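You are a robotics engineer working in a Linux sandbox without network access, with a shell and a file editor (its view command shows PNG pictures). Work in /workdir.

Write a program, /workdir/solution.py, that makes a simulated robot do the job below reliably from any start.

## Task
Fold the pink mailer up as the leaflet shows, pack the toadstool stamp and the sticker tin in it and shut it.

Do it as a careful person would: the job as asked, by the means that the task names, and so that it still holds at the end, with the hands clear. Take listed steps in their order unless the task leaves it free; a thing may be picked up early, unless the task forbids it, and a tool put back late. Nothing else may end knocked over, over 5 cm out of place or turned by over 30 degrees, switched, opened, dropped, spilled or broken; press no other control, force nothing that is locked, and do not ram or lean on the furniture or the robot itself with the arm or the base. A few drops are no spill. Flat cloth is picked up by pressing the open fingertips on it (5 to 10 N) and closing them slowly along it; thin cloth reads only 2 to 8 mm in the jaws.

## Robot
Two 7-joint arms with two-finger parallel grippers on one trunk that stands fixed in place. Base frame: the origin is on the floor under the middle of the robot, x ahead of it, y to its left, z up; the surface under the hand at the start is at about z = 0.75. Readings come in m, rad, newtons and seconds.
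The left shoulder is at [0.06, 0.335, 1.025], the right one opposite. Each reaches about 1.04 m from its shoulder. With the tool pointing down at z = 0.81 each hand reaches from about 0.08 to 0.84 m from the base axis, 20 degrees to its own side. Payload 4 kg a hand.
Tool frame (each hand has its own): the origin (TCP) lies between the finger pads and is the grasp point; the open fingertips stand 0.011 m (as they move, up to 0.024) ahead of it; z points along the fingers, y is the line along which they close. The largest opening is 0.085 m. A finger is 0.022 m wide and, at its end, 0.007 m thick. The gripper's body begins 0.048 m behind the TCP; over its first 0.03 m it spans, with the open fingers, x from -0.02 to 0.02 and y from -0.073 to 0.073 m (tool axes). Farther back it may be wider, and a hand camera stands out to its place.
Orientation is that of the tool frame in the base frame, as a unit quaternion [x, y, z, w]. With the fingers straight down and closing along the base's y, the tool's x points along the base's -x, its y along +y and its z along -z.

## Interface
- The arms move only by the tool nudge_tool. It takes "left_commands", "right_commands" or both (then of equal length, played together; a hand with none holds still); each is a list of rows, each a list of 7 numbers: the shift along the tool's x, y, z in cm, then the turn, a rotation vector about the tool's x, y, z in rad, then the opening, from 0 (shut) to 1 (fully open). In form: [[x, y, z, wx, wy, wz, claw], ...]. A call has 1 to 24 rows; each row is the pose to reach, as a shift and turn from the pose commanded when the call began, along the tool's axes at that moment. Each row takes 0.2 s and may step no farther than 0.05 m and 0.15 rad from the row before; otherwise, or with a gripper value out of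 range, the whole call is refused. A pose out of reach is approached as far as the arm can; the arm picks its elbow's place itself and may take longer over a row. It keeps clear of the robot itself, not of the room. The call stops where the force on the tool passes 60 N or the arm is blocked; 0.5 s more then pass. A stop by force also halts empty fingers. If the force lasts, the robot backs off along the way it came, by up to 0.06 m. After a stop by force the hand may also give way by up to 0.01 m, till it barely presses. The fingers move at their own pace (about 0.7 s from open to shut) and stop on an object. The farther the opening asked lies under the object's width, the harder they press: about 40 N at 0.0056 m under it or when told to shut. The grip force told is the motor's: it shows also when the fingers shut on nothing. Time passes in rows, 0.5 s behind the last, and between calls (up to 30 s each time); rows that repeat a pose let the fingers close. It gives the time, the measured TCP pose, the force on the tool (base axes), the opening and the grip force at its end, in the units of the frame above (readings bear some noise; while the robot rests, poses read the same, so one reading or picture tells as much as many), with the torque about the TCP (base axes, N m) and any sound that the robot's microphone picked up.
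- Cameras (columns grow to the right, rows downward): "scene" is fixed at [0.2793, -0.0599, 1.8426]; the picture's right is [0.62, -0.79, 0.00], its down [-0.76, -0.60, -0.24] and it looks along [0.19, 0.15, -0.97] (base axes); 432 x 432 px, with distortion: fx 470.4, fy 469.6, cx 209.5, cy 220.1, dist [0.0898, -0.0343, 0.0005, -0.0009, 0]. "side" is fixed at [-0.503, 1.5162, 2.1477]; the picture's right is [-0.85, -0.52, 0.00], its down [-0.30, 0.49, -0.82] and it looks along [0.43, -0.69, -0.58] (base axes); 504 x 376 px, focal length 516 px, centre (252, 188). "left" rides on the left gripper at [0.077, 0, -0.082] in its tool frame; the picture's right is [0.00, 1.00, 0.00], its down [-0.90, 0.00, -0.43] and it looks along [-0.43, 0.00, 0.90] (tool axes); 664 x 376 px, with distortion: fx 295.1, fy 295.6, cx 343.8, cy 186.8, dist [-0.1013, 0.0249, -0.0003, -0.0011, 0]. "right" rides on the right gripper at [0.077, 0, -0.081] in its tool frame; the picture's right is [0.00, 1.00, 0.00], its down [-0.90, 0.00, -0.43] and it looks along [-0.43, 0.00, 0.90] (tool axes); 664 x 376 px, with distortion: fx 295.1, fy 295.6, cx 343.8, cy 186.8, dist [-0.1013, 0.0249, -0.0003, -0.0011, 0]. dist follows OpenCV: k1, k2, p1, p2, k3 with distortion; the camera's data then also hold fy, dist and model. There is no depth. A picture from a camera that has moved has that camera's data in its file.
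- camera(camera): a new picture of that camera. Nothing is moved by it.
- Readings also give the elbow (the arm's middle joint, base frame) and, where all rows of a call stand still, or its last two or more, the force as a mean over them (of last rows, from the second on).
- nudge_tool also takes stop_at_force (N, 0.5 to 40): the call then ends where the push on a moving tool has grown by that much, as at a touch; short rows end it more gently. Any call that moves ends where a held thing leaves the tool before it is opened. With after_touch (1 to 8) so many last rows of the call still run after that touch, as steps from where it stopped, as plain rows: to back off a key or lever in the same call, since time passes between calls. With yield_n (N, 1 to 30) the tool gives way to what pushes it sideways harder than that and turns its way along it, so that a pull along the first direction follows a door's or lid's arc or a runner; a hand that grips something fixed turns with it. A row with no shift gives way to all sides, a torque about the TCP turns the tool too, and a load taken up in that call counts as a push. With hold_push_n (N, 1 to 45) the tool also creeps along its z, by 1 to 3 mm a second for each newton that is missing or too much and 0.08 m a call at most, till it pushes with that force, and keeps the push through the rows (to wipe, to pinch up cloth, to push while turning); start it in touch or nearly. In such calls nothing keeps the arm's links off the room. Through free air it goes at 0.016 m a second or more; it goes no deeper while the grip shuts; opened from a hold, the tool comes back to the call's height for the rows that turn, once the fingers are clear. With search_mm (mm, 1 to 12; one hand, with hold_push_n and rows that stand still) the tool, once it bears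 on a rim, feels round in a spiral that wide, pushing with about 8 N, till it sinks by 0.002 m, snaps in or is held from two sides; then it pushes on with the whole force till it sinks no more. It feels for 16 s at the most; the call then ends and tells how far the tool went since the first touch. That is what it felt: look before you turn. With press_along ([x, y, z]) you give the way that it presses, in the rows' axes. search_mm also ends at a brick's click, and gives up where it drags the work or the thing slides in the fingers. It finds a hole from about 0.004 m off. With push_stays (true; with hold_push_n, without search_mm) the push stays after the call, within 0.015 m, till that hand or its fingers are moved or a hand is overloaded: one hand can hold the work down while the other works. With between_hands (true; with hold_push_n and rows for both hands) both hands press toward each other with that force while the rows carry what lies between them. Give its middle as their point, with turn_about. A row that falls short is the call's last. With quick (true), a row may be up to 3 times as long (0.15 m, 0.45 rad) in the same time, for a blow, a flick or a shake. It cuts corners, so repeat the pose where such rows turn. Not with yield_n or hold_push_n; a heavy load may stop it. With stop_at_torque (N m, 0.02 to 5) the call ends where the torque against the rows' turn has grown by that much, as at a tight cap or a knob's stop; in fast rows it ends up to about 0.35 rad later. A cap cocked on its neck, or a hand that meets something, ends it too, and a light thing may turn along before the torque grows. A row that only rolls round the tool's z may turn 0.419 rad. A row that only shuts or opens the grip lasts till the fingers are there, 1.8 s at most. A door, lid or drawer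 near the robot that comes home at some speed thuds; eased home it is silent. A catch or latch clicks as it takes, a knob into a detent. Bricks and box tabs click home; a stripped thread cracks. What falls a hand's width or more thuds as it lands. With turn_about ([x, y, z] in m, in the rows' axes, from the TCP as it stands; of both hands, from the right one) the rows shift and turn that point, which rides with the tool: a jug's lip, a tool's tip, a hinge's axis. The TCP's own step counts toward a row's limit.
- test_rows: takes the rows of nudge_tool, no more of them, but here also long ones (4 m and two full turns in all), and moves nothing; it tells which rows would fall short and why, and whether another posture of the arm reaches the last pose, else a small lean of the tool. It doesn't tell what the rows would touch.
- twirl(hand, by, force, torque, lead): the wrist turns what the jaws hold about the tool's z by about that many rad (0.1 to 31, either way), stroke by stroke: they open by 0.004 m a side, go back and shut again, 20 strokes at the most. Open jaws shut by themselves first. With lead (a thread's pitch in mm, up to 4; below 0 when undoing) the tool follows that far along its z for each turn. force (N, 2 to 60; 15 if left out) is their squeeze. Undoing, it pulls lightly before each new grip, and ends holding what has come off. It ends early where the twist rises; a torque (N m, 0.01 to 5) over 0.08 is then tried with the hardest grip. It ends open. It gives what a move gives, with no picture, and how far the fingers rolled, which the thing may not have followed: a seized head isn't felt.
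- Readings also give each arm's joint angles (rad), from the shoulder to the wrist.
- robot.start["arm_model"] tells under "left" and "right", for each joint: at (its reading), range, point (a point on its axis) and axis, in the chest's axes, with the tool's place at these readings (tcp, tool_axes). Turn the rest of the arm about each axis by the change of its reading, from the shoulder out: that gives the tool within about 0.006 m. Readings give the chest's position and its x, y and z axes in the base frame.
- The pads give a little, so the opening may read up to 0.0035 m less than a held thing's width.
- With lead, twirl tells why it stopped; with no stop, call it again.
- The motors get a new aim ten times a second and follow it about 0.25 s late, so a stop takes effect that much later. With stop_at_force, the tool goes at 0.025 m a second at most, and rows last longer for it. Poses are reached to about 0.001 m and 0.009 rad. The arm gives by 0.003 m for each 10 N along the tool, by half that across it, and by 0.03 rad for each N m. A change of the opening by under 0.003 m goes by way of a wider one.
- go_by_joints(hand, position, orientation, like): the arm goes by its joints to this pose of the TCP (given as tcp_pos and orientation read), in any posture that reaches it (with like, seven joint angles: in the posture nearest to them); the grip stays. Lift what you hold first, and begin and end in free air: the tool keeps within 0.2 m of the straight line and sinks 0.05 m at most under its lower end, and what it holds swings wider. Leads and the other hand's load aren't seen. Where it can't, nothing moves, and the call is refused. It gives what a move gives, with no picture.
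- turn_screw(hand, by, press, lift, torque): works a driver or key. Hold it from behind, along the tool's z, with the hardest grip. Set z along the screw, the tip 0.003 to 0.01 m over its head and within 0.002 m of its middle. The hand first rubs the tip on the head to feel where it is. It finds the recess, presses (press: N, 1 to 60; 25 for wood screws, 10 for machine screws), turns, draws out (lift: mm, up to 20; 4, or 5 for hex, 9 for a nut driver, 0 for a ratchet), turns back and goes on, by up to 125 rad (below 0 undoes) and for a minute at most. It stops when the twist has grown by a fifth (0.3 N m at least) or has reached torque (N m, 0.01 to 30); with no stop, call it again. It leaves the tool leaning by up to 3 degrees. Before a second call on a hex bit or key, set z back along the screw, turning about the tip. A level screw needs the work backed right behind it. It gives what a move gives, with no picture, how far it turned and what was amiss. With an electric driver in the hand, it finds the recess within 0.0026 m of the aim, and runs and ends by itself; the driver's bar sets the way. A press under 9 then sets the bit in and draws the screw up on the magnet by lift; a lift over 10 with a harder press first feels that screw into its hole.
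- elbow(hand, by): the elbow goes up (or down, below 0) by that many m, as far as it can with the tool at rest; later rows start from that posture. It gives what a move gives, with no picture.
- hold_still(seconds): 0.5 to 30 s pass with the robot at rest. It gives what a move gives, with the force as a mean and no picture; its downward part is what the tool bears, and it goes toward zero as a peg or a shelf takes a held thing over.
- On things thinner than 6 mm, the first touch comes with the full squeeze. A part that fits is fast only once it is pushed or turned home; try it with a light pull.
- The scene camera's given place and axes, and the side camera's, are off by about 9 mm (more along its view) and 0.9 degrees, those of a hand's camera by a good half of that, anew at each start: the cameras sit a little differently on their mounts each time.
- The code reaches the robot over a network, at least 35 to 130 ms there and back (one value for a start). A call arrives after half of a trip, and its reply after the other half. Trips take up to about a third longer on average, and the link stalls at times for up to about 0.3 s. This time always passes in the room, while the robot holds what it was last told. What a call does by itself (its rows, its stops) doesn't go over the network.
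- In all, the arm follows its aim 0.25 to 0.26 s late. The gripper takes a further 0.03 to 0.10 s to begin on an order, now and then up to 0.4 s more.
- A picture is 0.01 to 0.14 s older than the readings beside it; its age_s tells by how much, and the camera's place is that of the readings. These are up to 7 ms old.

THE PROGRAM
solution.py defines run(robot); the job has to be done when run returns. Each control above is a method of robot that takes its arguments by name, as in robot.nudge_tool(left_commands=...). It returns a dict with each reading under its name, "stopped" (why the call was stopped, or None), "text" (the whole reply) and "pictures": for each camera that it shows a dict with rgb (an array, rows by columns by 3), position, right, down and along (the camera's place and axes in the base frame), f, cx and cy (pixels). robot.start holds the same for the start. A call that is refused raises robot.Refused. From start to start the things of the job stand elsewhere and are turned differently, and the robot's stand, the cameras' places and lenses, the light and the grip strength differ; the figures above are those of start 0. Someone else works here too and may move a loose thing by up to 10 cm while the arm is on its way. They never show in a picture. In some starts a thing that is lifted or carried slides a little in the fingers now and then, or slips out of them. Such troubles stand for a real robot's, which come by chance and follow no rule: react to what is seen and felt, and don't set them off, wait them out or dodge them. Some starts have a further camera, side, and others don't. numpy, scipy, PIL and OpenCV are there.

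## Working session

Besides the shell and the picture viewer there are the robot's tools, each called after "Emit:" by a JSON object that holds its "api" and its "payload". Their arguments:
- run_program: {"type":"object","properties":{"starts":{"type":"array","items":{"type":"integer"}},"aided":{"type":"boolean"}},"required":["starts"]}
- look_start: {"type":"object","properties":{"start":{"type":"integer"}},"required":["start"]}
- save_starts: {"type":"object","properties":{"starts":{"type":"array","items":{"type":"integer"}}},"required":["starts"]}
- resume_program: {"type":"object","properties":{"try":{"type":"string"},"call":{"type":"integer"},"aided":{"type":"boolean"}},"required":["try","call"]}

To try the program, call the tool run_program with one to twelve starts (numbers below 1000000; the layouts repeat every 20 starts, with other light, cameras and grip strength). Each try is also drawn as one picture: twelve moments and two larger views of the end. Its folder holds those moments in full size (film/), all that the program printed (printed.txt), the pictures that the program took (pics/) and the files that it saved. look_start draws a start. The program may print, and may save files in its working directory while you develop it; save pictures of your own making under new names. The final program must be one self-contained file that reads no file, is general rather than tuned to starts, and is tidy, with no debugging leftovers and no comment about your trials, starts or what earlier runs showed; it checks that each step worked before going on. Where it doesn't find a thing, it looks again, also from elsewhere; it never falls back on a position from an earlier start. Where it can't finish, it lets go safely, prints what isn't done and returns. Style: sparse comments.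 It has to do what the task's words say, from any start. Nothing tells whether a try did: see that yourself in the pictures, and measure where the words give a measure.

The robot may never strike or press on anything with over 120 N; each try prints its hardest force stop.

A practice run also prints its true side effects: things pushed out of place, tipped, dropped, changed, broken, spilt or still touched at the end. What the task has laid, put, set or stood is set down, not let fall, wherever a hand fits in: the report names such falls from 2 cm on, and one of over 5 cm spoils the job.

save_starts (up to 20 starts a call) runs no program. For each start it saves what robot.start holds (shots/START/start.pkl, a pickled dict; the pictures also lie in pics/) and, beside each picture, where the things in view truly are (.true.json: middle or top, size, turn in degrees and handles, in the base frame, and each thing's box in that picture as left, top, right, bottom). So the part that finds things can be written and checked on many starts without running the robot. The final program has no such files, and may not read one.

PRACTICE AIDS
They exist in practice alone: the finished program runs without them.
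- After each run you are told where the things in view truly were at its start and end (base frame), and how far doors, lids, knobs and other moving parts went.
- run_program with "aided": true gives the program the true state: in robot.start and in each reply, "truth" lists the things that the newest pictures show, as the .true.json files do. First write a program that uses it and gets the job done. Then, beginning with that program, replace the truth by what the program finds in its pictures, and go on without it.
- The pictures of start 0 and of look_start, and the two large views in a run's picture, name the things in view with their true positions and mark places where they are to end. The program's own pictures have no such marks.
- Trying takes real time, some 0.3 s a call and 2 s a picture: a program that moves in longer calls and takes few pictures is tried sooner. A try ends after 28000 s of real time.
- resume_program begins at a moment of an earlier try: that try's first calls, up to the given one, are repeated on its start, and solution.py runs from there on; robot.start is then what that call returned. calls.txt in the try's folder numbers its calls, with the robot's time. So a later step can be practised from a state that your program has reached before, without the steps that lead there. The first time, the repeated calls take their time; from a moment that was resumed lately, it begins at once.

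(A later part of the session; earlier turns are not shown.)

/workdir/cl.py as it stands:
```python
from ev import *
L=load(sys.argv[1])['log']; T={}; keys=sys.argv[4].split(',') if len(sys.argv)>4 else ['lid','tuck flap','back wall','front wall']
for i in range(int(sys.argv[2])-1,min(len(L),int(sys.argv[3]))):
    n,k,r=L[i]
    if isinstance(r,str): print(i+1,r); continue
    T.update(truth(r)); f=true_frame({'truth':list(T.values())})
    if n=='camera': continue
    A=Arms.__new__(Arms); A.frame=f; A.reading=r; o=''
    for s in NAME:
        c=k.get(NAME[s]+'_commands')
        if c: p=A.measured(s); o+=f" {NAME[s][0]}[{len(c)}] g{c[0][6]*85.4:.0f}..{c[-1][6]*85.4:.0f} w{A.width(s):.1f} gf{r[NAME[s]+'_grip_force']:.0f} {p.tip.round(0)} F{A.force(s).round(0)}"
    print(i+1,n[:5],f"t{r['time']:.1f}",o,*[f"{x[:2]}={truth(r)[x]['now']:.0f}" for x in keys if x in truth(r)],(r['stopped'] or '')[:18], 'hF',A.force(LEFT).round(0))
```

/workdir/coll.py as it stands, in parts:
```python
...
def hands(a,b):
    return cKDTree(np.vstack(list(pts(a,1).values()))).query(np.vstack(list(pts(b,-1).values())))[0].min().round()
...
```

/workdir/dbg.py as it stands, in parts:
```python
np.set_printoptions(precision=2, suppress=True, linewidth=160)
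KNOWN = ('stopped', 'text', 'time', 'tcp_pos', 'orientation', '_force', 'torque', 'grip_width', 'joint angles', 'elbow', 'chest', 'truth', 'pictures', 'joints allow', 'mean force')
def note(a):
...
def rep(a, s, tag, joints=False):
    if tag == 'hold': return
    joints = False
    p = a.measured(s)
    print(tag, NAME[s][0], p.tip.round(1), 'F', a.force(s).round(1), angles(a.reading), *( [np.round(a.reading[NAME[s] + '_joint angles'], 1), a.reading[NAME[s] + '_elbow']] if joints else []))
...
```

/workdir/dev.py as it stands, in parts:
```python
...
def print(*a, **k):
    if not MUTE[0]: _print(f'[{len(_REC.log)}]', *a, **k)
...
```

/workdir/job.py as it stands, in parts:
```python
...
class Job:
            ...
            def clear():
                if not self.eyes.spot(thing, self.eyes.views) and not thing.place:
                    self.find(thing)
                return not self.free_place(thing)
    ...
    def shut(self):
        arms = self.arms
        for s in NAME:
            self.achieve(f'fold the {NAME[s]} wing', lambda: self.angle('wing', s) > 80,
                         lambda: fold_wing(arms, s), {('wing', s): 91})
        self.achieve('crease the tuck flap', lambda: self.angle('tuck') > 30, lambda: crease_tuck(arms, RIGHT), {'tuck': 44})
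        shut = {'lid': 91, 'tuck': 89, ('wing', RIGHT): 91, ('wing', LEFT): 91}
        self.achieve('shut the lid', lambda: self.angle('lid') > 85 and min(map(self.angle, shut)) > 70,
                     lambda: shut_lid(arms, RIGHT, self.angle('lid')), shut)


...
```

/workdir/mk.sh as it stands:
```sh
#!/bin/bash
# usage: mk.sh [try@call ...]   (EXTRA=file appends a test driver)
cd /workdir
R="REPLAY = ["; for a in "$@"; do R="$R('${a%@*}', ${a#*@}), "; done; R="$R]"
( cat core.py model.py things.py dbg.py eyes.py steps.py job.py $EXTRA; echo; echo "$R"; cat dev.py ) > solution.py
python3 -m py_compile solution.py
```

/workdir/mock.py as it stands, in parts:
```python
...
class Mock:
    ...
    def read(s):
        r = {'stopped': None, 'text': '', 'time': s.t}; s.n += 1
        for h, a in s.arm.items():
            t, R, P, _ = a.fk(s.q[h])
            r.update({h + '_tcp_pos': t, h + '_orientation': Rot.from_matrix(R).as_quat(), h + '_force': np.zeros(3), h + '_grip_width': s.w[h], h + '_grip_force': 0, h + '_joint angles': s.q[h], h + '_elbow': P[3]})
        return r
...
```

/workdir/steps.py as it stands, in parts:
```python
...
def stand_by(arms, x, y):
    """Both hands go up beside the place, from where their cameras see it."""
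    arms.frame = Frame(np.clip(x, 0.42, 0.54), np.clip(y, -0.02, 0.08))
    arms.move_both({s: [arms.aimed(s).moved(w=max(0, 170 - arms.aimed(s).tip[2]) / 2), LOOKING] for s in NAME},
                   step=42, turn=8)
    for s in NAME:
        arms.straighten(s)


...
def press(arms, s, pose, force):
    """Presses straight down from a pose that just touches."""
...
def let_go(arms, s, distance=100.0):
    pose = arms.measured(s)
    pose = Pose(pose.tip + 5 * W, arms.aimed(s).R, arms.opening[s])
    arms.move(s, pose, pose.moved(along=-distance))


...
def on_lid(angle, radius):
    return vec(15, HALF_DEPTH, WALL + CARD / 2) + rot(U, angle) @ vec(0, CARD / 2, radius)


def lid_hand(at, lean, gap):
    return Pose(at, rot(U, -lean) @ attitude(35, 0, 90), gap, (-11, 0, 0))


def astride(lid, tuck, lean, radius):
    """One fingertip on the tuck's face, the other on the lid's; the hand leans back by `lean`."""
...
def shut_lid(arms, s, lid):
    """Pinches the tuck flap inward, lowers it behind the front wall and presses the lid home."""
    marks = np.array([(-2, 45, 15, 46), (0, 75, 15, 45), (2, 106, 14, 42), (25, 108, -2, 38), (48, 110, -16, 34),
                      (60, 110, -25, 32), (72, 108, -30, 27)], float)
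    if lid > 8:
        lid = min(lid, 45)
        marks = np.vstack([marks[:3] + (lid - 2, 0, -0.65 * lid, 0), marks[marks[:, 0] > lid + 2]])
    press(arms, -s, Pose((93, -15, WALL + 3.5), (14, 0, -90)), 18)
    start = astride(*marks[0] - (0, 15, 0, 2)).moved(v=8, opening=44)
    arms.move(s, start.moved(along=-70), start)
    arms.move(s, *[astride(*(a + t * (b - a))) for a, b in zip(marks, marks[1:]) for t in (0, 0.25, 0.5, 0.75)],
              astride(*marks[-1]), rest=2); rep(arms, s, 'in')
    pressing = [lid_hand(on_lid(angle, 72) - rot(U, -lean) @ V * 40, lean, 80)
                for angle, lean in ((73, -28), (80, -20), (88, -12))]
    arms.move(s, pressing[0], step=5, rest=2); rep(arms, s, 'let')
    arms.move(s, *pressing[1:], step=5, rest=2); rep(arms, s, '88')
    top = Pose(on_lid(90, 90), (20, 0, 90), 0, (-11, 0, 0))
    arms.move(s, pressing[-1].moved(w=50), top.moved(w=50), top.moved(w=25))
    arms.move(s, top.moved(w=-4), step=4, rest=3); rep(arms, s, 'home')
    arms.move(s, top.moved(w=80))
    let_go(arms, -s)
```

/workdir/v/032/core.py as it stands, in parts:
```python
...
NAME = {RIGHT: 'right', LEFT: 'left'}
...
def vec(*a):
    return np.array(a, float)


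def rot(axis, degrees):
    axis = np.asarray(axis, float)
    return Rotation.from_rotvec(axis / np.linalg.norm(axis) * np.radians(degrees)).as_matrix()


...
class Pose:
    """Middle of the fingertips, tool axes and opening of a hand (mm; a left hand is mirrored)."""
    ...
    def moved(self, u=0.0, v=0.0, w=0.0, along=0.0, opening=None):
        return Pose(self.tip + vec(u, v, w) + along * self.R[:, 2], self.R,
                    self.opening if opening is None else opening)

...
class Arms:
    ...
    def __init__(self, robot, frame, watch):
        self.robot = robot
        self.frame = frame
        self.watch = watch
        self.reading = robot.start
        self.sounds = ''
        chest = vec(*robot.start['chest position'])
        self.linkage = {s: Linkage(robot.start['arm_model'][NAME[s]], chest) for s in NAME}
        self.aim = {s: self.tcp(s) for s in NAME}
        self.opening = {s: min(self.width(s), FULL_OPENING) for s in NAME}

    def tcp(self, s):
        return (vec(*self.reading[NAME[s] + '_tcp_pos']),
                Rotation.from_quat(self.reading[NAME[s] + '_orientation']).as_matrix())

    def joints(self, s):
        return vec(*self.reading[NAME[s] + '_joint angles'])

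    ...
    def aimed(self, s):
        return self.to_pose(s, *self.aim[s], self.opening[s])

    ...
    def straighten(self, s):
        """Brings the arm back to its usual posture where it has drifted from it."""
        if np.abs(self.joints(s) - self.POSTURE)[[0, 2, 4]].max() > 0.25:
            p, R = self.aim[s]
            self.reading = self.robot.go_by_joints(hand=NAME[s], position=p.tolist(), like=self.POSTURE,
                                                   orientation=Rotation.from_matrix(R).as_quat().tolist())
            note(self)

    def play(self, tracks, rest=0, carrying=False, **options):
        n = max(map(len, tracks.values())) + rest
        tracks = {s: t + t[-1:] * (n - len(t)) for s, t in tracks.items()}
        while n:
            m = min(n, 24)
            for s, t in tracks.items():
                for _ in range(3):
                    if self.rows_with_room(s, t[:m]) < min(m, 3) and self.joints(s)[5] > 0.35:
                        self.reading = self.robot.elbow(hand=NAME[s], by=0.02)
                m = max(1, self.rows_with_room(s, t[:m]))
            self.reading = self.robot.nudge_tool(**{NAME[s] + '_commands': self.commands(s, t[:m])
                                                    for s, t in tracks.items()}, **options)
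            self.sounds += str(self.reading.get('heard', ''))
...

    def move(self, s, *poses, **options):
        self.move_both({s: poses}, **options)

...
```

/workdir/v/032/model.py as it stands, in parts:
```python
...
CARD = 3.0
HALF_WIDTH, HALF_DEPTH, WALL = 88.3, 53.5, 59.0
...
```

```bash
cd /workdir && python3 cl.py 033_start48 410 432; echo; python3 cl.py 033_start51 380 400; ls runs | tail -20
```

```text
413 nudge t786.4  l[24] g0..0 w0.1 gf30 [160.  -2. 196.] F[0. 1. 0.] li=-1 tu=45 ba=87 fr=87  hF [0. 1. 0.]
414 nudge t789.9  l[13] g0..0 w0.1 gf30 [121. -14. 168.] F[ 0.  1. -0.] li=-1 tu=45 ba=87 fr=87  hF [ 0.  1. -0.]
416 nudge t792.6  l[9] g0..0 w0.1 gf31 [ 98. -16.  78.] F[ 0. -0.  0.] li=-1 tu=45 ba=87 fr=87  hF [ 0. -0.  0.]
418 nudge t795.1  l[8] g0..0 w0.1 gf28 [ 94. -14.  60.] F[ 1. -2.  9.] li=-1 tu=45 ba=87 fr=87  hF [ 1. -2.  9.]
419 nudge t796.6  l[4] g0..0 w0.1 gf28 [ 94. -14.  59.] F[ 0. -1. 12.] li=-1 tu=45 ba=87 fr=87  hF [ 0. -1. 12.]
420 nudge t798.0  l[4] g0..0 w0.1 gf28 [ 93. -14.  59.] F[ 0. -2. 18.] li=-1 tu=45 ba=87 fr=87  hF [ 0. -2. 18.]
421 nudge t799.5  l[4] g0..0 w0.1 gf28 [ 94. -14.  59.] F[ 0. -1. 18.] li=-1 tu=45 ba=87 fr=87  hF [ 0. -1. 18.]
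422 nudge t803.3  r[15] g4..44 w43.4 gf0 [  6.  58. 208.] F[-1. -0. -0.] li=-1 tu=45 ba=87 fr=87  hF [-0. -1. 17.]
423 nudge t807.8  r[24] g34..38 w39.5 gf1 [  4. -32. 112.] F[ 1. -0.  1.] li=65 tu=63 fr=87 stopped in row 19  hF [ 1. -1.  0.]
424 nudge t810.6  r[10] g40..37 w38.0 gf0 [  1. -45.  81.] F[-1. -1.  1.] l[10] g0..0 w0.1 gf28 [ 95. -20.  59.] F[-2.  1. 16.] li=81 tu=64 fr=87  hF [-2.  1. 16.]
425 nudge t812.7  r[7] g46..80 w80.1 gf1 [  0. -64.  70.] F[1. 1. 1.] li=80 tu=48 fr=87  hF [-1.  1. 17.]
426 nudge t814.6  r[6] g80..80 w80.2 gf2 [ -1. -70.  66.] F[ 0. -0.  4.] li=89 tu=37 fr=87  hF [-1.  1. 16.]
427 nudge t816.5  r[6] g80..0 w0.0 gf27 [  0. -47.  91.] F[ 0. -1.  1.] li=79 tu=44 fr=87  hF [-1.  2. 16.]
428 nudge t819.5  r[11] g0..0 w0.0 gf28 [ -0. -48.  68.] F[ 3. -3. 11.] li=94 tu=12 fr=87  hF [-0.  1. 16.]
429 nudge t820.8  r[3] g0..0 w0.0 gf27 [ -1. -50. 146.] F[1. 0. 0.] li=54 tu=31 ba=84 fr=87  hF [-1.  1. 16.]
430 nudge t822.5  l[5] g0..0 w0.1 gf31 [118. -18. 161.] F[ 0. -0.  0.] li=54 tu=31 fr=87  hF [ 0. -0.  0.]
431 nudge t828.3  r[24] g0..0 w0.0 gf27 [233. -27. 245.] F[-0. -0.  0.] l[24] g0..0 w0.1 gf30 [202.   8. 222.] F[-0.  0.  0.] li=54 tu=31  hF [-0.  0.  0.]
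432 nudge t830.9  r[9] g0..0 w0.0 gf27 [233. -27. 245.] F[-0. -0. -0.] l[9] g0..0 w0.1 gf30 [233.  19. 245.] F[0. 0. 0.] tu=31  hF [0. 0. 0.]

382 nudge t737.5  l[24] g0..0 w0.1 gf18 [159.  -3. 196.] F[ 0.  0. -0.] li=0 tu=44 ba=87 fr=86  hF [ 0.  0. -0.]
383 nudge t740.9  l[13] g0..0 w0.1 gf19 [120. -17. 169.] F[-1.  1.  0.] li=0 tu=44 ba=87 fr=86  hF [-1.  1.  0.]
385 nudge t743.6  l[9] g0..0 w0.1 gf18 [ 98. -17.  76.] F[-1. -1. -0.] li=0 tu=44 ba=87 fr=86  hF [-1. -1. -0.]
387 nudge t746.1  l[8] g0..0 w0.1 gf13 [ 93. -17.  60.] F[ 1. -3. 11.] li=0 tu=44 ba=87 fr=86  hF [ 1. -3. 11.]
388 nudge t747.6  l[4] g0..0 w0.1 gf14 [ 93. -17.  60.] F[ 0. -2. 14.] li=0 tu=44 ba=87 fr=86  hF [ 0. -2. 14.]
389 nudge t749.1  l[4] g0..0 w0.1 gf13 [ 93. -17.  60.] F[ 0. -1. 16.] li=0 tu=44 ba=87 fr=86  hF [ 0. -1. 16.]
390 nudge t752.6  r[14] g4..44 w44.5 gf0 [  5.  57. 206.] F[-0.  0.  1.] li=0 tu=44 ba=87 fr=86  hF [ 0. -1. 15.]
391 nudge t758.9  r[24] g34..38 w39.2 gf5 [  5. -34.  86.] F[-1.  0.  3.] li=65 tu=104 fr=86  hF [ 0. -1. 15.]
392 nudge t760.1  r[3] g37..37 w38.7 gf4 [  6. -35.  82.] F[-1. -1.  2.] li=68 tu=104 fr=86  hF [ 0. -1. 16.]
393 nudge t762.2  r[7] g46..80 w80.4 gf2 [  5. -54.  72.] F[1. 1. 2.] li=69 tu=101 fr=86  hF [ 1. -1. 16.]
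394 nudge t764.2  r[6] g80..80 w79.3 gf0 [  5. -61.  63.] F[ 0. -1.  1.] li=85 tu=93 fr=86  hF [ 1. -1. 16.]
395 nudge t766.3  r[6] g80..0 w0.1 gf19 [  5. -38.  91.] F[-0. -1.  1.] li=85 tu=93 fr=86  hF [-1. -1. 16.]
396 nudge t769.2  r[11] g0..0 w0.1 gf19 [  4. -38.  62.] F[ 1. -0.  1.] li=91 tu=89 fr=86  hF [ 1. -0. 16.]
397 nudge t770.5  r[3] g0..0 w0.1 gf18 [  4. -38. 146.] F[ 1. -0. -0.] li=91 tu=89 ba=91 fr=86  hF [ 1. -0. 16.]
398 nudge t772.2  l[5] g0..0 w0.1 gf18 [118. -15. 162.] F[ 1. -1. -1.] li=91 tu=89 fr=86  hF [ 1. -1. -1.]
399 nudge t778.3  r[24] g0..0 w0.1 gf19 [234.  -5. 246.] F[ 0. -0. -0.] l[24] g0..0 w0.1 gf18 [201.  12. 222.] F[ 0.  0. -0.] li=91  hF [ 0.  0. -0.]
400 nudge t780.9  r[9] g0..0 w0.1 gf18 [234.  -5. 246.] F[ 0. -1.  0.] l[9] g0..0 w0.1 gf19 [234.  23. 245.] F[-1. -0.  1.]  hF [-1. -0.  1.]
026_start5
027_start1
027_start15
027_start4
027_start9
028_start24
028_start26
028_start29
029_start24
030_start29
031_start29
032_start24
033_start40
033_start42
033_start43
033_start47
033_start48
033_start50
033_start51
033_start52
```

```bash
cd /workdir && python3 - <<'E'
import re
s=open('core.py').read()
s=s.replace("""        self.sounds = ''
        chest""","""        self.sounds = ''
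        self.pushing = None
        chest""")
s=s.replace("""                for s in NAME:
                    tracks.setdefault(s, [(*self.aim[s], self.opening[s])] * n)
""","""                for s in set(NAME) - {self.pushing}:
                    tracks.setdefault(s, [(*self.aim[s], self.opening[s])] * n)
""")
s=s.replace("""        n = max(map(len, tracks.values())) + rest
""","""        n = max(map(len, tracks.values())) + rest
        if self.pushing in tracks:
            self.pushing = None
""")
open('core.py','w').write(s)
s=open('steps.py').read()
s=s.replace("""(14, 0, -90)), 18)
""","""(14, 0, -90)), 18)
    arms.move(-s, arms.aimed(-s), rest=3, hold_push_n=20, push_stays=True); rep(arms, -s, 'stays'); print(arms.reading['text'][-500:])
    arms.pushing = -s
""")
open('steps.py','w').write(s)
E
./mk.sh 033_start48@412 033_start50@405 033_start52@374
```

```text
(no output)
```

Emit:
{"api": "resume_program", "payload": {"try": "033_start48", "call": 412, "aided": true}}

```text
start 48: the program ran to its end; ended at 946 s after 67 calls; force stops 0; side effects: none; picture: runs/034_start48/film.png
truly, at the start (base frame, m): pink mailer middle [0.47, 0.014, 0.751], turned -59.0 degrees; toadstool stamp middle [0.463, 0.25, 0.759], turned -178.0 degrees; pink mailer inside top [0.473, 0.017, 0.753], turned -59.0 degrees; sticker tin middle [0.489, -0.268, 0.758], turned -115.0 degrees; pink mailer right inner wall middle [0.564, -0.143, 0.751], turned to 0.0 degrees (shut 90.0, open 0.0); pink mailer right front ear middle [0.455, -0.12, 0.751], turned to -0.0 degrees (shut 90.0, open 0.0); pink mailer right wall top middle [0.547, -0.115, 0.751], turned to 0.0 degrees (shut 90.0, open 0.0); pink mailer right outer wall middle [0.53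, -0.087, 0.751], turned to -0.0 degrees (shut 90.0, open 0.0); pink mailer left back ear middle [0.484, 0.149, 0.751], turned to 0.0 degrees (shut 90.0, open 0.0); pink mailer left lid wing middle [0.561, 0.184, 0.751], turned to 0.0 degrees (shut 90.0, open 0.0); pink mailer left inner wall middle [0.376, 0.172, 0.751], turned to 0.0 degrees (shut 90.0, open 0.0); pink mailer left wall top middle [0.393, 0.144, 0.751], turned to 0.0 degrees (shut 90.0, open 0.0); pink mailer left outer wall middle [0.409, 0.116, 0.751], turned to -0.0 degrees (shut 90.0, open 0.0); pink mailer right back ear middle [0.596, -0.037, 0.751], turned to 0.0 degrees (shut 90.0, open 0.0); pink mailer front wall middle [0.399, -0.028, 0.751], turned to 0.0 degrees (shut 90.0, open 0.0); pink mailer lid middle [0.611, 0.099, 0.751], turned to -0.0 degrees (shut 90.0, open 0.0)
truly, at the end (base frame, m): pink mailer middle [0.575, 0.088, 0.751], turned -56.0 degrees; toadstool stamp middle [0.55, 0.125, 0.762], turned 35.0 degrees; pink mailer inside top [0.578, 0.09, 0.753], turned -56.0 degrees; sticker tin middle [0.581, 0.071, 0.761], turned -28.0 degrees; pink mailer left wall top middle [0.526, 0.158, 0.811], turned to 82.4 degrees (shut 90.0, open 0.0); pink mailer left back ear middle [0.554, 0.177, 0.782], turned to 89.4 degrees (shut 90.0, open 0.0); pink mailer right wall top middle [0.623, 0.018, 0.811], turned to 81.2 degrees (shut 90.0, open 0.0); pink mailer left lid wing middle [0.538, 0.156, 0.787], turned to 91.0 degrees (shut 90.0, open 0.0); pink mailer left outer wall middle [0.524, 0.161, 0.781], turned to 89.5 degrees (shut 90.0, open 0.0); pink mailer left inner wall middle [0.529, 0.155, 0.782], turned to 96.8 degrees (shut 90.0, open 0.0); pink mailer right front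 ear middle [0.597, 0.0, 0.781], turned to 89.4 degrees (shut 90.0, open 0.0); pink mailer left front ear middle [0.501, 0.14, 0.781], turned to 89.4 degrees (shut 90.0, open 0.0); pink mailer right outer wall middle [0.625, 0.015, 0.781], turned to 89.5 degrees (shut 90.0, open 0.0); pink mailer right inner wall middle [0.621, 0.021, 0.783], turned to 98.0 degrees (shut 90.0, open 0.0); pink mailer right lid wing middle [0.625, 0.03, 0.787], turned to 91.0 degrees (shut 90.0, open 0.0); pink mailer lid middle [0.582, 0.093, 0.809], turned to 98.4 degrees (shut 90.0, open 0.0)
truly, parts that move: pink mailer right inner wall turns from 90 (shut) to 0 (open) degrees: 0 at the start, 0 to 110.2 on the way, 98 at the end; pink mailer right front ear turns from 90 (shut) to 0 (open) degrees: -0 at the start, -43.2 to 169.1 on the way, 89.4 at the end; pink mailer right wall top turns from 90 (shut) to 0 (open) degrees: 0 at the start, -0.8 to 99.3 on the way, 81.2 at the end; pink mailer right outer wall turns from 90 (shut) to 0 (open) degrees: -0 at the start, -0.1 to 90.4 on the way, 89.5 at the end; pink mailer left back ear turns from 90 (shut) to 0 (open) degrees: 0 at the start, -35.4 to 171.1 on the way, 89.4 at the end; pink mailer left lid wing turns from 90 (shut) to 0 (open) degrees: 0 at the start, 0 to 172 on the way, 91 at the end; pink mailer left inner wall turns from 90 (shut) to 0 (open) degrees: 0 at the start, 0 to 109.5 on the way, 96.8 at the end; pink mailer left wall top turns from 90 (shut) to 0 (open) degrees: 0 at the start, -0.9 to 99.4 on the way, 82.4 at the end
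ing with 20
[449] 88 r [  7.3 -57.8  64.6] F [ 1.5 -1.2  4.9] 574,89 34 t0 fw=87 lbe=91 lfe=90 liw=97 llw=91 low=90 lwt=82 l=91 rfe=89 rlw=91 rwt=81 tf=37
[450]   !! left_still pressing with 20
[451]   !! left_still pressing with 20
[451] home r [  5.3 -35.5  61.8] F [ 0.  -2.5  1. ] 574,89 34 t0 fw=87 lbe=91 lfe=90 liw=97 llw=91 low=90 lwt=82 l=85 rfe=89 rlw=91 rwt=81 tf=61
[452]   !! left_still pressing with 20
[458] SEEN 575,89 34 wall-=87 wall+=83 lid=53 tuck=46 ear+-=93 ear++=85 wing+=90 outer+=89 top+=91 inner+=95 ear--=91 ear-+=81 wing-=98 outer-=89 top-=88 inner-=97 1.000
[458] > shut the lid
[465] held l [ 93.5 -15.4  59.5] F [ 0.4  0.2 17.1] 574,88 34 t0 bw=83 fw=87 lbe=90 lfe=90 liw=97 llw=91 low=90 lwt=82 l=53 rlw=91 rwt=81 tf=46
[466]   !! left_still pressing with 20
[466] stays l [ 93.2 -15.5  59.4] F [ 0.8  0.7 19.2] 574,88 34 t0 bw=83 fw=87 lbe=90 lfe=90 liw=97 llw=91 low=90 lwt=82 l=53 rlw=91 rwt=81 tf=46
[466]  1.0155]
right_orientation: [0.153, 0.971, 0.13, -0.127]
right_force: [0.7, 0.3, 0.1]
right_mean force: [0.06, 0.0, 0.17]
right_wrist_torque: [0.01, 0.01, -0.01]
right_grip_width: 0.0
right_grip_force: 28.4
right_joint angles: [-0.136, 0.719, -0.564, 1.077, 0.01, 1.538, 2.499]
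right_elbow: [0.3332, -0.3743, 1.343]
left joints allow a turn about the tool's z of: [0.349, -6.283]
chest position: [-0.0002, -0.0002, 1.0248]
chest axes: [[1.0, 0.0, 0.0003], [0.0, 1.0, 0.0001], [-0.0003, -0.0001, 1.0]]
[467]   !! left_still pressing with 20
[468]   !! left_still pressing with 20
[468] in r [  6.2 -33.4  80.3] F [-0.1  0.2  1.2] 574,88 34 t0 fw=87 lbe=91 lfe=90 liw=97 llw=91 low=90 lwt=82 l=79 rfe=89 rlw=91 rwt=81 tf=92
[469]   !! left_still pressing with 20
[469] let r [  6.6 -51.9  70.2] F [1.2 1.3 1.5] 574,88 34 t0 fw=87 lbe=91 lfe=90 liw=97 llw=91 low=90 lwt=82 l=79 rfe=89 rlw=91 rwt=81 tf=92
[470]   !! left_still pressing with 20
[470] 88 r [  6.  -58.4  61.9] F [ 0.4 -1.   1.8] 574,88 34 t0 fw=87 lbe=91 lfe=90 liw=97 llw=91 low=90 lwt=82 l=94 rfe=89 rlw=91 rwt=81 tf=84
[471]   !! left_still pressing with 20
[472]   !! left_still pressing with 20
[472] home r [  5.2 -35.2  62.4] F [0.  0.5 1.6] 574,88 34 t0 fw=87 lbe=91 lfe=90 liw=97 llw=91 low=90 lwt=82 l=98 rfe=89 rlw=91 rwt=81 tf=80
[473]   !! left_still pressing with 20
[479] SEEN 575,88 35 wall-=87 wall+=83 lid=88 tuck=90 ear+-=93 ear++=82 wing+=90 outer+=87 top+=91 inner+=94 ear--=91 ear-+=82 wing-=90 outer-=89 top-=88 inner-=97 1.000
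[479] The mailer is folded, packed and shut.
```

```bash
cd /workdir && python3 cl.py 034_start48 420 473 && cat runs/034_start48/printed.txt | grep -v pressing | cut -c1-220 | head -60
```

```text
420 nudge t818.8  l[4] g0..0 w0.0 gf28 [ 93. -12.  59.] F[ 1. -1. 16.] li=-1 tu=46 ba=86 fr=88  hF [ 1. -1. 16.]
421 nudge t820.3  l[4] g0..0 w0.0 gf28 [ 94. -12.  59.] F[ 1. -3. 20.] li=-1 tu=46 ba=86 fr=88  hF [ 1. -3. 20.]
422 nudge t824.0  r[15] g4..44 w43.7 gf0 [  5.  58. 208.] F[ 0. -0.  0.] li=-1 tu=46 ba=86 fr=88  hF [ 1. -2. 20.]
423 nudge t828.5  r[24] g34..38 w40.9 gf0 [  0. -48. 112.] F[-0. -1.  2.] li=67 tu=48 fr=88 stopped in row 18  hF [-1.  4. 18.]
424 nudge t831.4  r[11] g40..37 w38.3 gf0 [ -6. -62.  80.] F[ 1. -1.  2.] li=82 tu=48 fr=88  hF [ 1.  3. 20.]
425 nudge t833.5  r[7] g46..80 w79.6 gf0 [-10. -82.  70.] F[-0. -0.  1.] li=82 tu=48 fr=88  hF [ 0.  3. 19.]
426 nudge t835.5  r[6] g80..80 w80.2 gf2 [-12. -86.  65.] F[ 0. -1.  5.] li=91 tu=36 fr=88  hF [ 1.  3. 20.]
427 nudge t837.3  r[6] g80..0 w0.0 gf30 [ -8. -63.  90.] F[ 0. -0.  1.] li=72 tu=57 fr=88  hF [ 1.  3. 20.]
428 nudge t840.3  r[11] g0..0 w0.0 gf30 [ -8. -65.  61.] F[ 1. -1.  1.] li=85 tu=60 fr=88  hF [ 0.  3. 20.]
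429 nudge t841.5  r[3] g0..0 w0.0 gf31 [ -9. -66. 147.] F[ 0.  0. -1.] li=51 tu=46 ba=83 fr=88  hF [-0.  4. 19.]
430 nudge t843.4  l[5] g0..0 w0.0 gf30 [118.  -6. 159.] F[-1. -0. -0.] li=51 tu=46 fr=88  hF [-1. -0. -0.]
431 nudge t849.5  r[24] g0..0 w0.0 gf30 [224. -89. 245.] F[ 1. -0.  0.] l[24] g0..0 w0.0 gf30 [192.  38. 218.] F[-0.  0.  0.] li=51 tu=46 ba=83  hF [-0.  0.  0.]
432 nudge t852.2  r[9] g0..0 w0.0 gf30 [224. -89. 245.] F[-1.  1. -0.] l[9] g0..0 w0.0 gf31 [223.  54. 240.] F[-0.  1.  0.] li=51 tu=46  hF [-0.  1.  0.]
436 nudge t860.6  l[24] g0..0 w0.0 gf30 [158.  12. 194.] F[ 1. -1.  0.] li=51 tu=46 ba=83 fr=88  hF [ 1. -1.  0.]
437 nudge t864.3  l[15] g0..0 w0.0 gf31 [118. -14. 164.] F[ 0. -1. -1.] li=51 tu=46 ba=83 fr=88  hF [ 0. -1. -1.]
439 nudge t867.0  l[9] g0..0 w0.0 gf31 [ 97. -15.  73.] F[-1.  0.  1.] li=51 tu=46 ba=83 fr=88  hF [-1.  0.  1.]
441 nudge t869.5  l[8] g0..0 w0.0 gf28 [ 93. -14.  59.] F[ 3. -5. 15.] li=51 tu=46 ba=83 fr=88  hF [ 3. -5. 15.]
442 nudge t870.9  l[4] g0..0 w0.0 gf27 [ 93. -14.  59.] F[ 2. -3. 18.] li=51 tu=46 ba=83 fr=88  hF [ 2. -3. 18.]
443 nudge t872.4  l[4] g0..0 w0.0 gf28 [ 94. -14.  59.] F[ 0. -1. 17.] li=51 tu=46 ba=83 fr=88  hF [ 0. -1. 17.]
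444 nudge t873.8  l[4] g0..0 w0.0 gf28 [ 93. -14.  59.] F[ 2. -1. 20.] li=51 tu=46 ba=83 fr=88  hF [ 2. -1. 20.]
445 nudge t876.8  r[11] g6..44 w44.0 gf0 [  7. -35. 164.] F[-0.  0.  0.] li=51 tu=46 ba=83 fr=88  hF [ 3. -1. 21.]
446 nudge t879.8  r[23] g37..37 w45.8 gf0 [  1. -50. 111.] F[-1. -2.  0.] li=68 tu=46 fr=88 stopped in row 11  hF [ 3.  5. 22.]
447 nudge t883.3  r[14] g47..37 w37.6 gf0 [ -2. -63.  81.] F[-0. -1.  1.] li=81 tu=48 fr=87  hF [ 1.  4. 19.]
448 nudge t885.4  r[7] g46..80 w80.4 gf0 [ -8. -83.  70.] F[ 0. -0.  1.] li=82 tu=47 fr=87  hF [ 1.  4. 19.]
449 nudge t887.3  r[6] g80..80 w80.8 gf2 [ -9. -87.  65.] F[ 1. -2.  5.] li=91 tu=37 fr=87  hF [ 2.  4. 19.]
450 nudge t889.2  r[6] g80..0 w0.0 gf29 [ -6. -65.  90.] F[ 1. -1.  1.] li=73 tu=54 fr=87  hF [ 1.  4. 19.]
451 nudge t892.1  r[11] g0..0 w0.0 gf29 [ -5. -65.  62.] F[-1. -2.  1.] li=85 tu=61 fr=87  hF [ 1.  4. 19.]
452 nudge t893.5  r[3] g0..0 w0.0 gf28 [ -4. -65. 144.] F[1. 0. 0.] li=53 tu=46 ba=83 fr=87  hF [ 1.  3. 18.]
453 nudge t895.1  l[5] g0..0 w0.0 gf30 [115.  -5. 154.] F[-0. -1.  0.] li=53 tu=46 fr=87  hF [-0. -1.  0.]
454 nudge t901.0  r[24] g0..0 w0.0 gf28 [ 193. -158.  243.] F[-0. -1. -1.] l[24] g0..0 w0.0 gf31 [169.  66. 212.] F[-1. -0.  0.] li=53 tu=46 ba=83  hF [-1. -0.  0.]
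455 nudge t904.1  r[11] g0..0 w0.0 gf28 [ 193. -159.  243.] F[-0.  1.  0.] l[11] g0..0 w0.0 gf31 [193. 104. 238.] F[-0. -1. -0.] li=53 tu=46  hF [-0. -1. -0.]
459 nudge t910.2  l[11] g0..0 w0.0 gf30 [119. -15. 162.] F[ 0.  0. -0.] li=53 tu=46 ba=83 fr=87  hF [ 0.  0. -0.]
461 nudge t912.8  l[9] g0..0 w0.0 gf30 [ 94. -15.  70.] F[ 0. -0. -0.] li=53 tu=46 ba=83 fr=87  hF [ 0. -0. -0.]
463 nudge t915.2  l[8] g0..0 w0.0 gf28 [ 93. -14.  60.] F[ 7. -2. 21.] li=53 tu=46 ba=83 fr=87  hF [ 7. -2. 21.]
464 nudge t916.7  l[4] g0..0 w0.0 gf28 [ 93. -14.  59.] F[ 3.  1. 20.] li=53 tu=46 ba=83 fr=87  hF [ 3.  1. 20.]
465 nudge t918.1  l[4] g0..0 w0.0 gf28 [ 94. -14.  60.] F[ 0.  0. 17.] li=53 tu=46 ba=83 fr=87  hF [ 0.  0. 17.]
466 nudge t919.6  l[4] g0..0 w0.0 gf28 [ 94. -14.  59.] F[ 1.  1. 19.] li=53 tu=46 ba=83 fr=87  hF [ 1.  1. 19.]
467 nudge t922.3  r[10] g6..44 w44.1 gf0 [  6. -36. 163.] F[-1.  1. -0.] li=53 tu=46 ba=83 fr=87  hF [ 2.  1. 20.]
468 nudge t927.8  r[23] g37..37 w37.6 gf0 [  6. -32.  80.] F[-0.  0.  1.] li=79 tu=92 fr=87  hF [ 1.  0. 20.]
469 nudge t929.9  r[7] g46..80 w80.8 gf2 [  6. -51.  70.] F[1. 1. 2.] li=79 tu=92 fr=87  hF [ 1.  0. 21.]
470 nudge t931.8  r[6] g80..80 w80.1 gf0 [  5. -57.  62.] F[ 0. -1.  2.] li=94 tu=84 fr=87  hF [ 1. -0. 21.]
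471 nudge t933.8  r[6] g80..0 w0.0 gf27 [  6. -36.  91.] F[ 0.  1. -1.] li=94 tu=84 fr=87  hF [ 1. -0. 21.]
472 nudge t936.8  r[11] g0..0 w0.0 gf28 [  5. -34.  62.] F[0. 1. 2.] li=98 tu=80 fr=87  hF [ 1.  0. 21.]
473 nudge t938.0  r[3] g0..0 w0.0 gf26 [  2. -34. 145.] F[-1.  0.  0.] li=98 tu=80 ba=83 fr=87  hF [ 1.  0. 20.]
replay ('033_start48', 412) 5.276201
[412] SEEN 521,66 2 wall-=87 wall+=86 tuck=45 ear+-=93 ear++=88 wing+=89 outer+=87 top+=92 inner+=95 ear--=91 ear-+=79 wing-=91 outer-=88 top-=88 inner-=97 1.000
[412] > shut the lid
[420] held l [ 93.6 -14.8  59.5] F [ 0.5 -1.4 15.9] 519,66 2 t0 bw=86 fw=88 lbe=90 lfe=90 liw=97 llw=91 low=90 lwt=82 l=-1 rlw=91 rwt=81 tf=46
[421] stays l [ 93.2 -14.8  59.4] F [ 0.9 -2.5 19.5] 519,65 2 t0 bw=86 fw=88 lbe=90 lfe=90 liw=97 llw=91 low=90 lwt=82 l=-1 rlw=91 rwt=81 tf=46
[421] 74]
right_orientation: [0.154, 0.971, 0.128, -0.128]
right_force: [-0.1, -0.3, 0.8]
right_mean force: [0.05, -0.06, 0.24]
right_wrist_torque: [-0.03, -0.04, 0.0]
right_grip_width: 0.0
right_grip_force: 30.3
right_joint angles: [-0.225, 0.698, -0.7, 1.162, 0.075, 1.508, 2.449]
right_elbow: [0.3178, -0.3975, 1.3491]
left joints allow a turn about the tool's z of: [5.934, -2.094]
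chest position: [-0.0003, -0.0002, 1.0248]
chest axes: [[1.0, 0.0, 0.0004], [0.0, 1.0, 0.0001], [-0.0004, -0.0001, 1.0]]
[423]   STOP stopped in row 18 (right hand): the held thing left the tool; the commanded pose is now the measured one
[424] in r [  5.7 -32.7  80.5] F [ 1.3 -0.8  1.8] 549,72 18 t0 fw=88 lbe=90 lfe=90 liw=97 llw=91 low=90 lwt=82 l=82 rfe=89 rlw=91 rwt=81 tf=48
[425] let r [  6.9 -53.   70. ] F [ 0.  -0.4  1.1] 549,72 18 t0 fw=88 lbe=89 lfe=90 liw=97 llw=91 low=90 lwt=82 l=82 rfe=89 rlw=91 rwt=81 tf=48
[426] 88 r [  6.6 -57.5  65.1] F [ 0.7 -1.3  5.1] 549,72 18 t0 fw=88 lbe=89 lfe=90 liw=97 llw=91 low=90 lwt=82 l=91 rfe=89 rlw=91 rwt=81 tf=36
[428] home r [  4.7 -36.   61.2] F [ 1. -1.  1.] 549,72 18 t0 fw=88 lbe=89 lfe=90 liw=97 llw=91 low=90 lwt=82 l=85 rfe=89 rlw=91 rwt=81 tf=60
[435] SEEN 550,73 18 wall-=87 wall+=83 lid=51 tuck=45 ear+-=93 ear++=88 wing+=96 outer+=88 top+=94 inner+=97 ear--=91 ear-+=80 wing-=97 outer-=89 top-=88 inner-=97 1.000
[435] > shut the lid
[443] held l [ 93.1 -15.6  59.3] F [ 0.5 -0.6 17.1] 549,72 18 t0 bw=83 fw=88 lbe=90 lfe=90 liw=97 llw=91 low=90 lwt=82 l=51 rlw=91 rwt=81 tf=46
[444] stays l [ 92.7 -15.5  59.2] F [ 1.5 -1.4 19.6] 549,72 18 t0 bw=83 fw=88 lbe=91 lfe=90 liw=97 llw=91 low=90 lwt=82 l=51 rlw=91 rwt=81 tf=46
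[444] 176]
right_orientation: [0.155, 0.971, 0.131, -0.125]
right_force: [-0.6, -0.6, -1.2]
right_mean force: [-0.03, -0.15, 0.07]
right_wrist_torque: [0.0, -0.02, 0.01]
right_grip_width: 0.0
right_grip_force: 30.0
right_joint angles: [-0.227, 0.698, -0.7, 1.161, 0.073, 1.503, 2.452]
right_elbow: [0.3208, -0.3949, 1.353]
left joints allow a turn about the tool's z of: [6.283, -1.92]
chest position: [-0.0003, -0.0002, 1.0248]
chest axes: [[1.0, 0.0, 0.0004], [0.0, 1.0, 0.0001], [-0.0004, -0.0001, 1.0]]
[446]   STOP stopped in row 11 (right hand): the held thing left the tool; the commanded pose is now the measured one
[447] in r [  7.5 -33.   81. ] F [-0.  -0.8  1.3] 574,89 34 t0 fw=87 lbe=91 lfe=90 liw=97 llw=91 low=90 lwt=82 l=81 rfe=89 rlw=91 rwt=81 tf=48
[448] let r [  7.7 -54.2  69.8] F [ 0.3 -0.1  0.9] 574,89 34 t0 fw=87 lbe=91 lfe=90 liw=97 llw=91 low=90 lwt=82 l=82 rfe=89 rlw=91 rwt=81 tf=47
[449] 88 r [  7.3 -57.8  64.6] F [ 1.5 -1.2  4.9] 574,89 34 t0 fw=87 lbe=91 lfe=90 liw=97 llw=91 low=90 lwt=82 l=91 rfe=89 rlw=91 rwt=81 tf=37
[451] home r [  5.3 -35.5  61.8] F [ 0.  -2.5  1. ] 574,89 34 t0 fw=87 lbe=91 lfe=90 liw=97 llw=91 low=90 lwt=82 l=85 rfe=89 rlw=91 rwt=81 tf=61
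[458] SEEN 575,89 34 wall-=87 wall+=83 lid=53 tuck=46 ear+-=93 ear++=85 wing+=90 outer+=89 top+=91 inner+=95 ear--=91 ear-+=81 wing-=98 outer-=89 top-=88 inner-=97 1.000
[458] > shut the lid
[465] held l [ 93.5 -15.4  59.5] F [ 0.4  0.2 17.1] 574,88 34 t0 bw=83 fw=87 lbe=90 lfe=90 liw=97 llw=91 low=90 lwt=82 l=53 rlw=91 rwt=81 tf=46
[466] stays l [ 93.2 -15.5  59.4] F [ 0.8  0.7 19.2] 574,88 34 t0 bw=83 fw=87 lbe=90 lfe=90 liw=97 llw=91 low=90 lwt=82 l=53 rlw=91 rwt=81 tf=46
[466]  1.0155]
right_orientation: [0.153, 0.971, 0.13, -0.127]
right_force: [0.7, 0.3, 0.1]
right_mean force: [0.06, 0.0, 0.17]
right_wrist_torque: [0.01, 0.01, -0.01]
right_grip_width: 0.0
right_grip_force: 28.4
right_joint angles: [-0.136, 0.719, -0.564, 1.077, 0.01, 1.538, 2.499]
right_elbow: [0.3332, -0.3743, 1.343]
left joints allow a turn about the tool's z of: [0.349, -6.283]
chest position: [-0.0002, -0.0002, 1.0248]
chest axes: [[1.0, 0.0, 0.0003], [0.0, 1.0, 0.0001], [-0.0003, -0.0001, 1.0]]
[468] in r [  6.2 -33.4  80.3] F [-0.1  0.2  1.2] 574,88 34 t0 fw=87 lbe=91 lfe=90 liw=97 llw=91 low=90 lwt=82 l=79 rfe=89 rlw=91 rwt=81 tf=92
```

View /workdir/runs/034_start48/film.png

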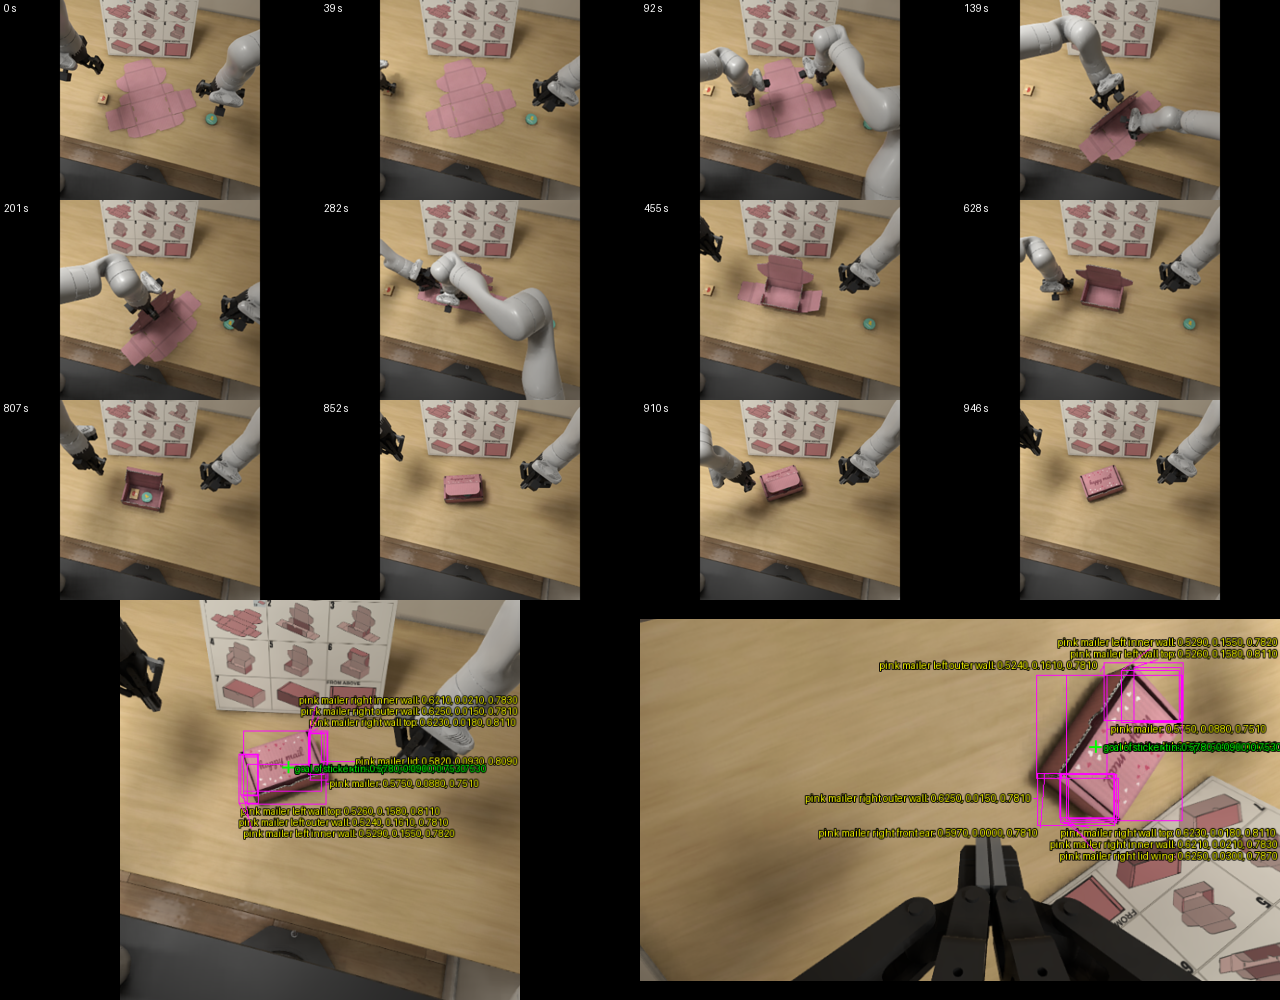

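```bash
cd /workdir
python3 - <<'E'
s=open('core.py').read()
s=s.replace("""        if np.abs(self.joints(s) - self.POSTURE)[[0, 2, 4]].max() > 0.25:
            p, R = self.aim[s]
""","""        p, R = self.aim[s]
        if np.abs(self.joints(s) - self.POSTURE)[[0, 2, 4]].max() > 0.25 or np.linalg.norm(self.tcp(s)[0] - p) > 0.0025:
""")
open('core.py','w').write(s)
s=open('steps.py').read()
a=s.index("    press(arms, -s, Pose((93, -15")
s=s[:a]+'''    press(arms, -s, Pose((93, -8, WALL + 3.5), (14, 0, -90)), 35)
    arms.keep_pushing(-s, 36); rep(arms, -s, 'stays')
    start = astride(*marks[0] - (0, 15, 0, 2)).moved(v=8, opening=44)
    arms.move(s, start.moved(along=-70), start)
    path = [astride(*(a + t * (b - a))) for a, b in zip(marks, marks[1:]) for t in (0, 0.25, 0.5, 0.75)] + [astride(*marks[-1])]
    for i in range(0, 25, 4):
        arms.move(s, *path[i:i + 4], rest=1); rep(arms, s, 'in')
    pressing = [lid_hand(on_lid(angle, 72) - rot(U, -lean) @ V * 40, lean, 80)
                for angle, lean in ((73, -28), (80, -20), (88, -12), (95, -10))]
    arms.move(s, pressing[0], step=5, rest=2); rep(arms, s, 'let')
    arms.move(s, *pressing[1:], step=5, rest=2); rep(arms, s, 'home')
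    arms.move(s, pressing[-1].moved(v=-12, w=15), pressing[-1].moved(v=-30, w=110)); rep(arms, s, 'off')
    let_go(arms, -s)
'''
s=s.replace("return vec(15, HALF_DEPTH, WALL + CARD / 2) + rot(U, angle)","return vec(-15, HALF_DEPTH, WALL + CARD / 2) + rot(U, angle)")
open('steps.py','w').write(s)
s=open('core.py').read()
s=s.replace("""    def move(self, s, *poses""","""    def keep_pushing(self, s, force):
        self.move(s, self.aimed(s), rest=2, hold_push_n=force, push_stays=True)
        self.pushing = s

    def move(self, s, *poses""")
open('core.py','w').write(s)
s=open('dbg.py').read()
s=s.replace("'mean force')","'mean force', 'still pressing')")
open('dbg.py','w').write(s)
s=open('job.py').read()
s=s.replace("self.angle('lid') > 85 and min(map(self.angle, shut)) > 70","min(map(self.angle, shut)) > 70")
open('job.py','w').write(s)
E
cat > /tmp/c.py <<'E'
exec(open('coll.py').read()); exec(open('steps.py').read())
H=Pose((93,-8,62.5),(14,0,-90))
base={('wall',1):88,('wall',-1):87}
for s in (1,-1): base.update({('outer',s):90,('top',s):82,('inner',s):98,('wing',s):91,('ear',s,1):90,('ear',s,-1):90})
for m in [(-2,30,15,44),(-2, 45, 15, 46), (0, 75, 15, 45), (2, 106, 14, 42), (25, 108, -2, 38), (48, 110, -16, 34),(60, 110, -25, 32), (72, 108, -30, 27)]:
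    p=astride(*m); a={**base,'lid':m[0],'tuck':m[1]}
    print(m,p.tip.round(),round(p.opening),hands(p,H),clear(p,1,a,6),'|',clear(H,-1,a,6),joints(p,.52))
E
python3 /tmp/c.py; ./mk.sh 033_start48@412 033_start50@405 033_start52@374
```

```text
(-2, 30, 15, 44) [-24.  50. 207.] 23 63.0 pad/tuck:-1 | pad/outer-:2 pad/top-:2 pad/inner-:2 [ 1.1 -0.7  1.4  1.4]
(-2, 45, 15, 46) [-24.  45. 200.] 34 61.0 pad/tuck:-1 | pad/outer-:2 pad/top-:2 pad/inner-:2 [ 1.1 -0.7  1.4  1.4]
(0, 75, 15, 45) [-24.  34. 177.] 46 56.0 pad/lid:-0 pad/tuck:-1 | pad/outer-:2 pad/top-:2 pad/inner-:2 [ 1.2 -0.7  1.3  1.5]
(2, 106, 14, 42) [-24.  32. 153.] 44 51.0 pad/lid:-1 pad/tuck:0 finger/lid:-0 finger/tuck:1 | pad/outer-:2 pad/top-:2 pad/inner-:2 [ 1.2 -0.7  1.2  1.5]
(25, 108, -2, 38) [-24.   1. 137.] 41 48.0 pad/lid:-1 pad/tuck:1 finger/lid:2 finger/tuck:5 | pad/outer-:2 pad/top-:2 pad/inner-:2 [ 1.7 -0.8  0.8  1.8]
(48, 110, -16, 34) [-24. -20. 110.] 40 47.0 pad/lid:-1 pad/tuck:2 finger/lid:5 | pad/wing-:4 pad/outer-:2 pad/top-:2 pad/inner-:2 [ 2.  -1.4  0.5  2.5]
(60, 110, -25, 32) [-24. -28.  95.] 39 53.0 pad/lid:-1 pad/tuck:2 | pad/wing-:4 pad/outer-:2 pad/top-:2 pad/inner-:2 [ 2.1 -2.1  0.4  3.3]
(72, 108, -30, 27) [-24. -33.  80.] 37 55.0 pad/wall-:3 pad/lid:-1 pad/tuck:2 | pad/wing-:4 pad/outer-:2 pad/top-:2 pad/inner-:2 [ 2.2 -0.6  0.1  1.8]
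```

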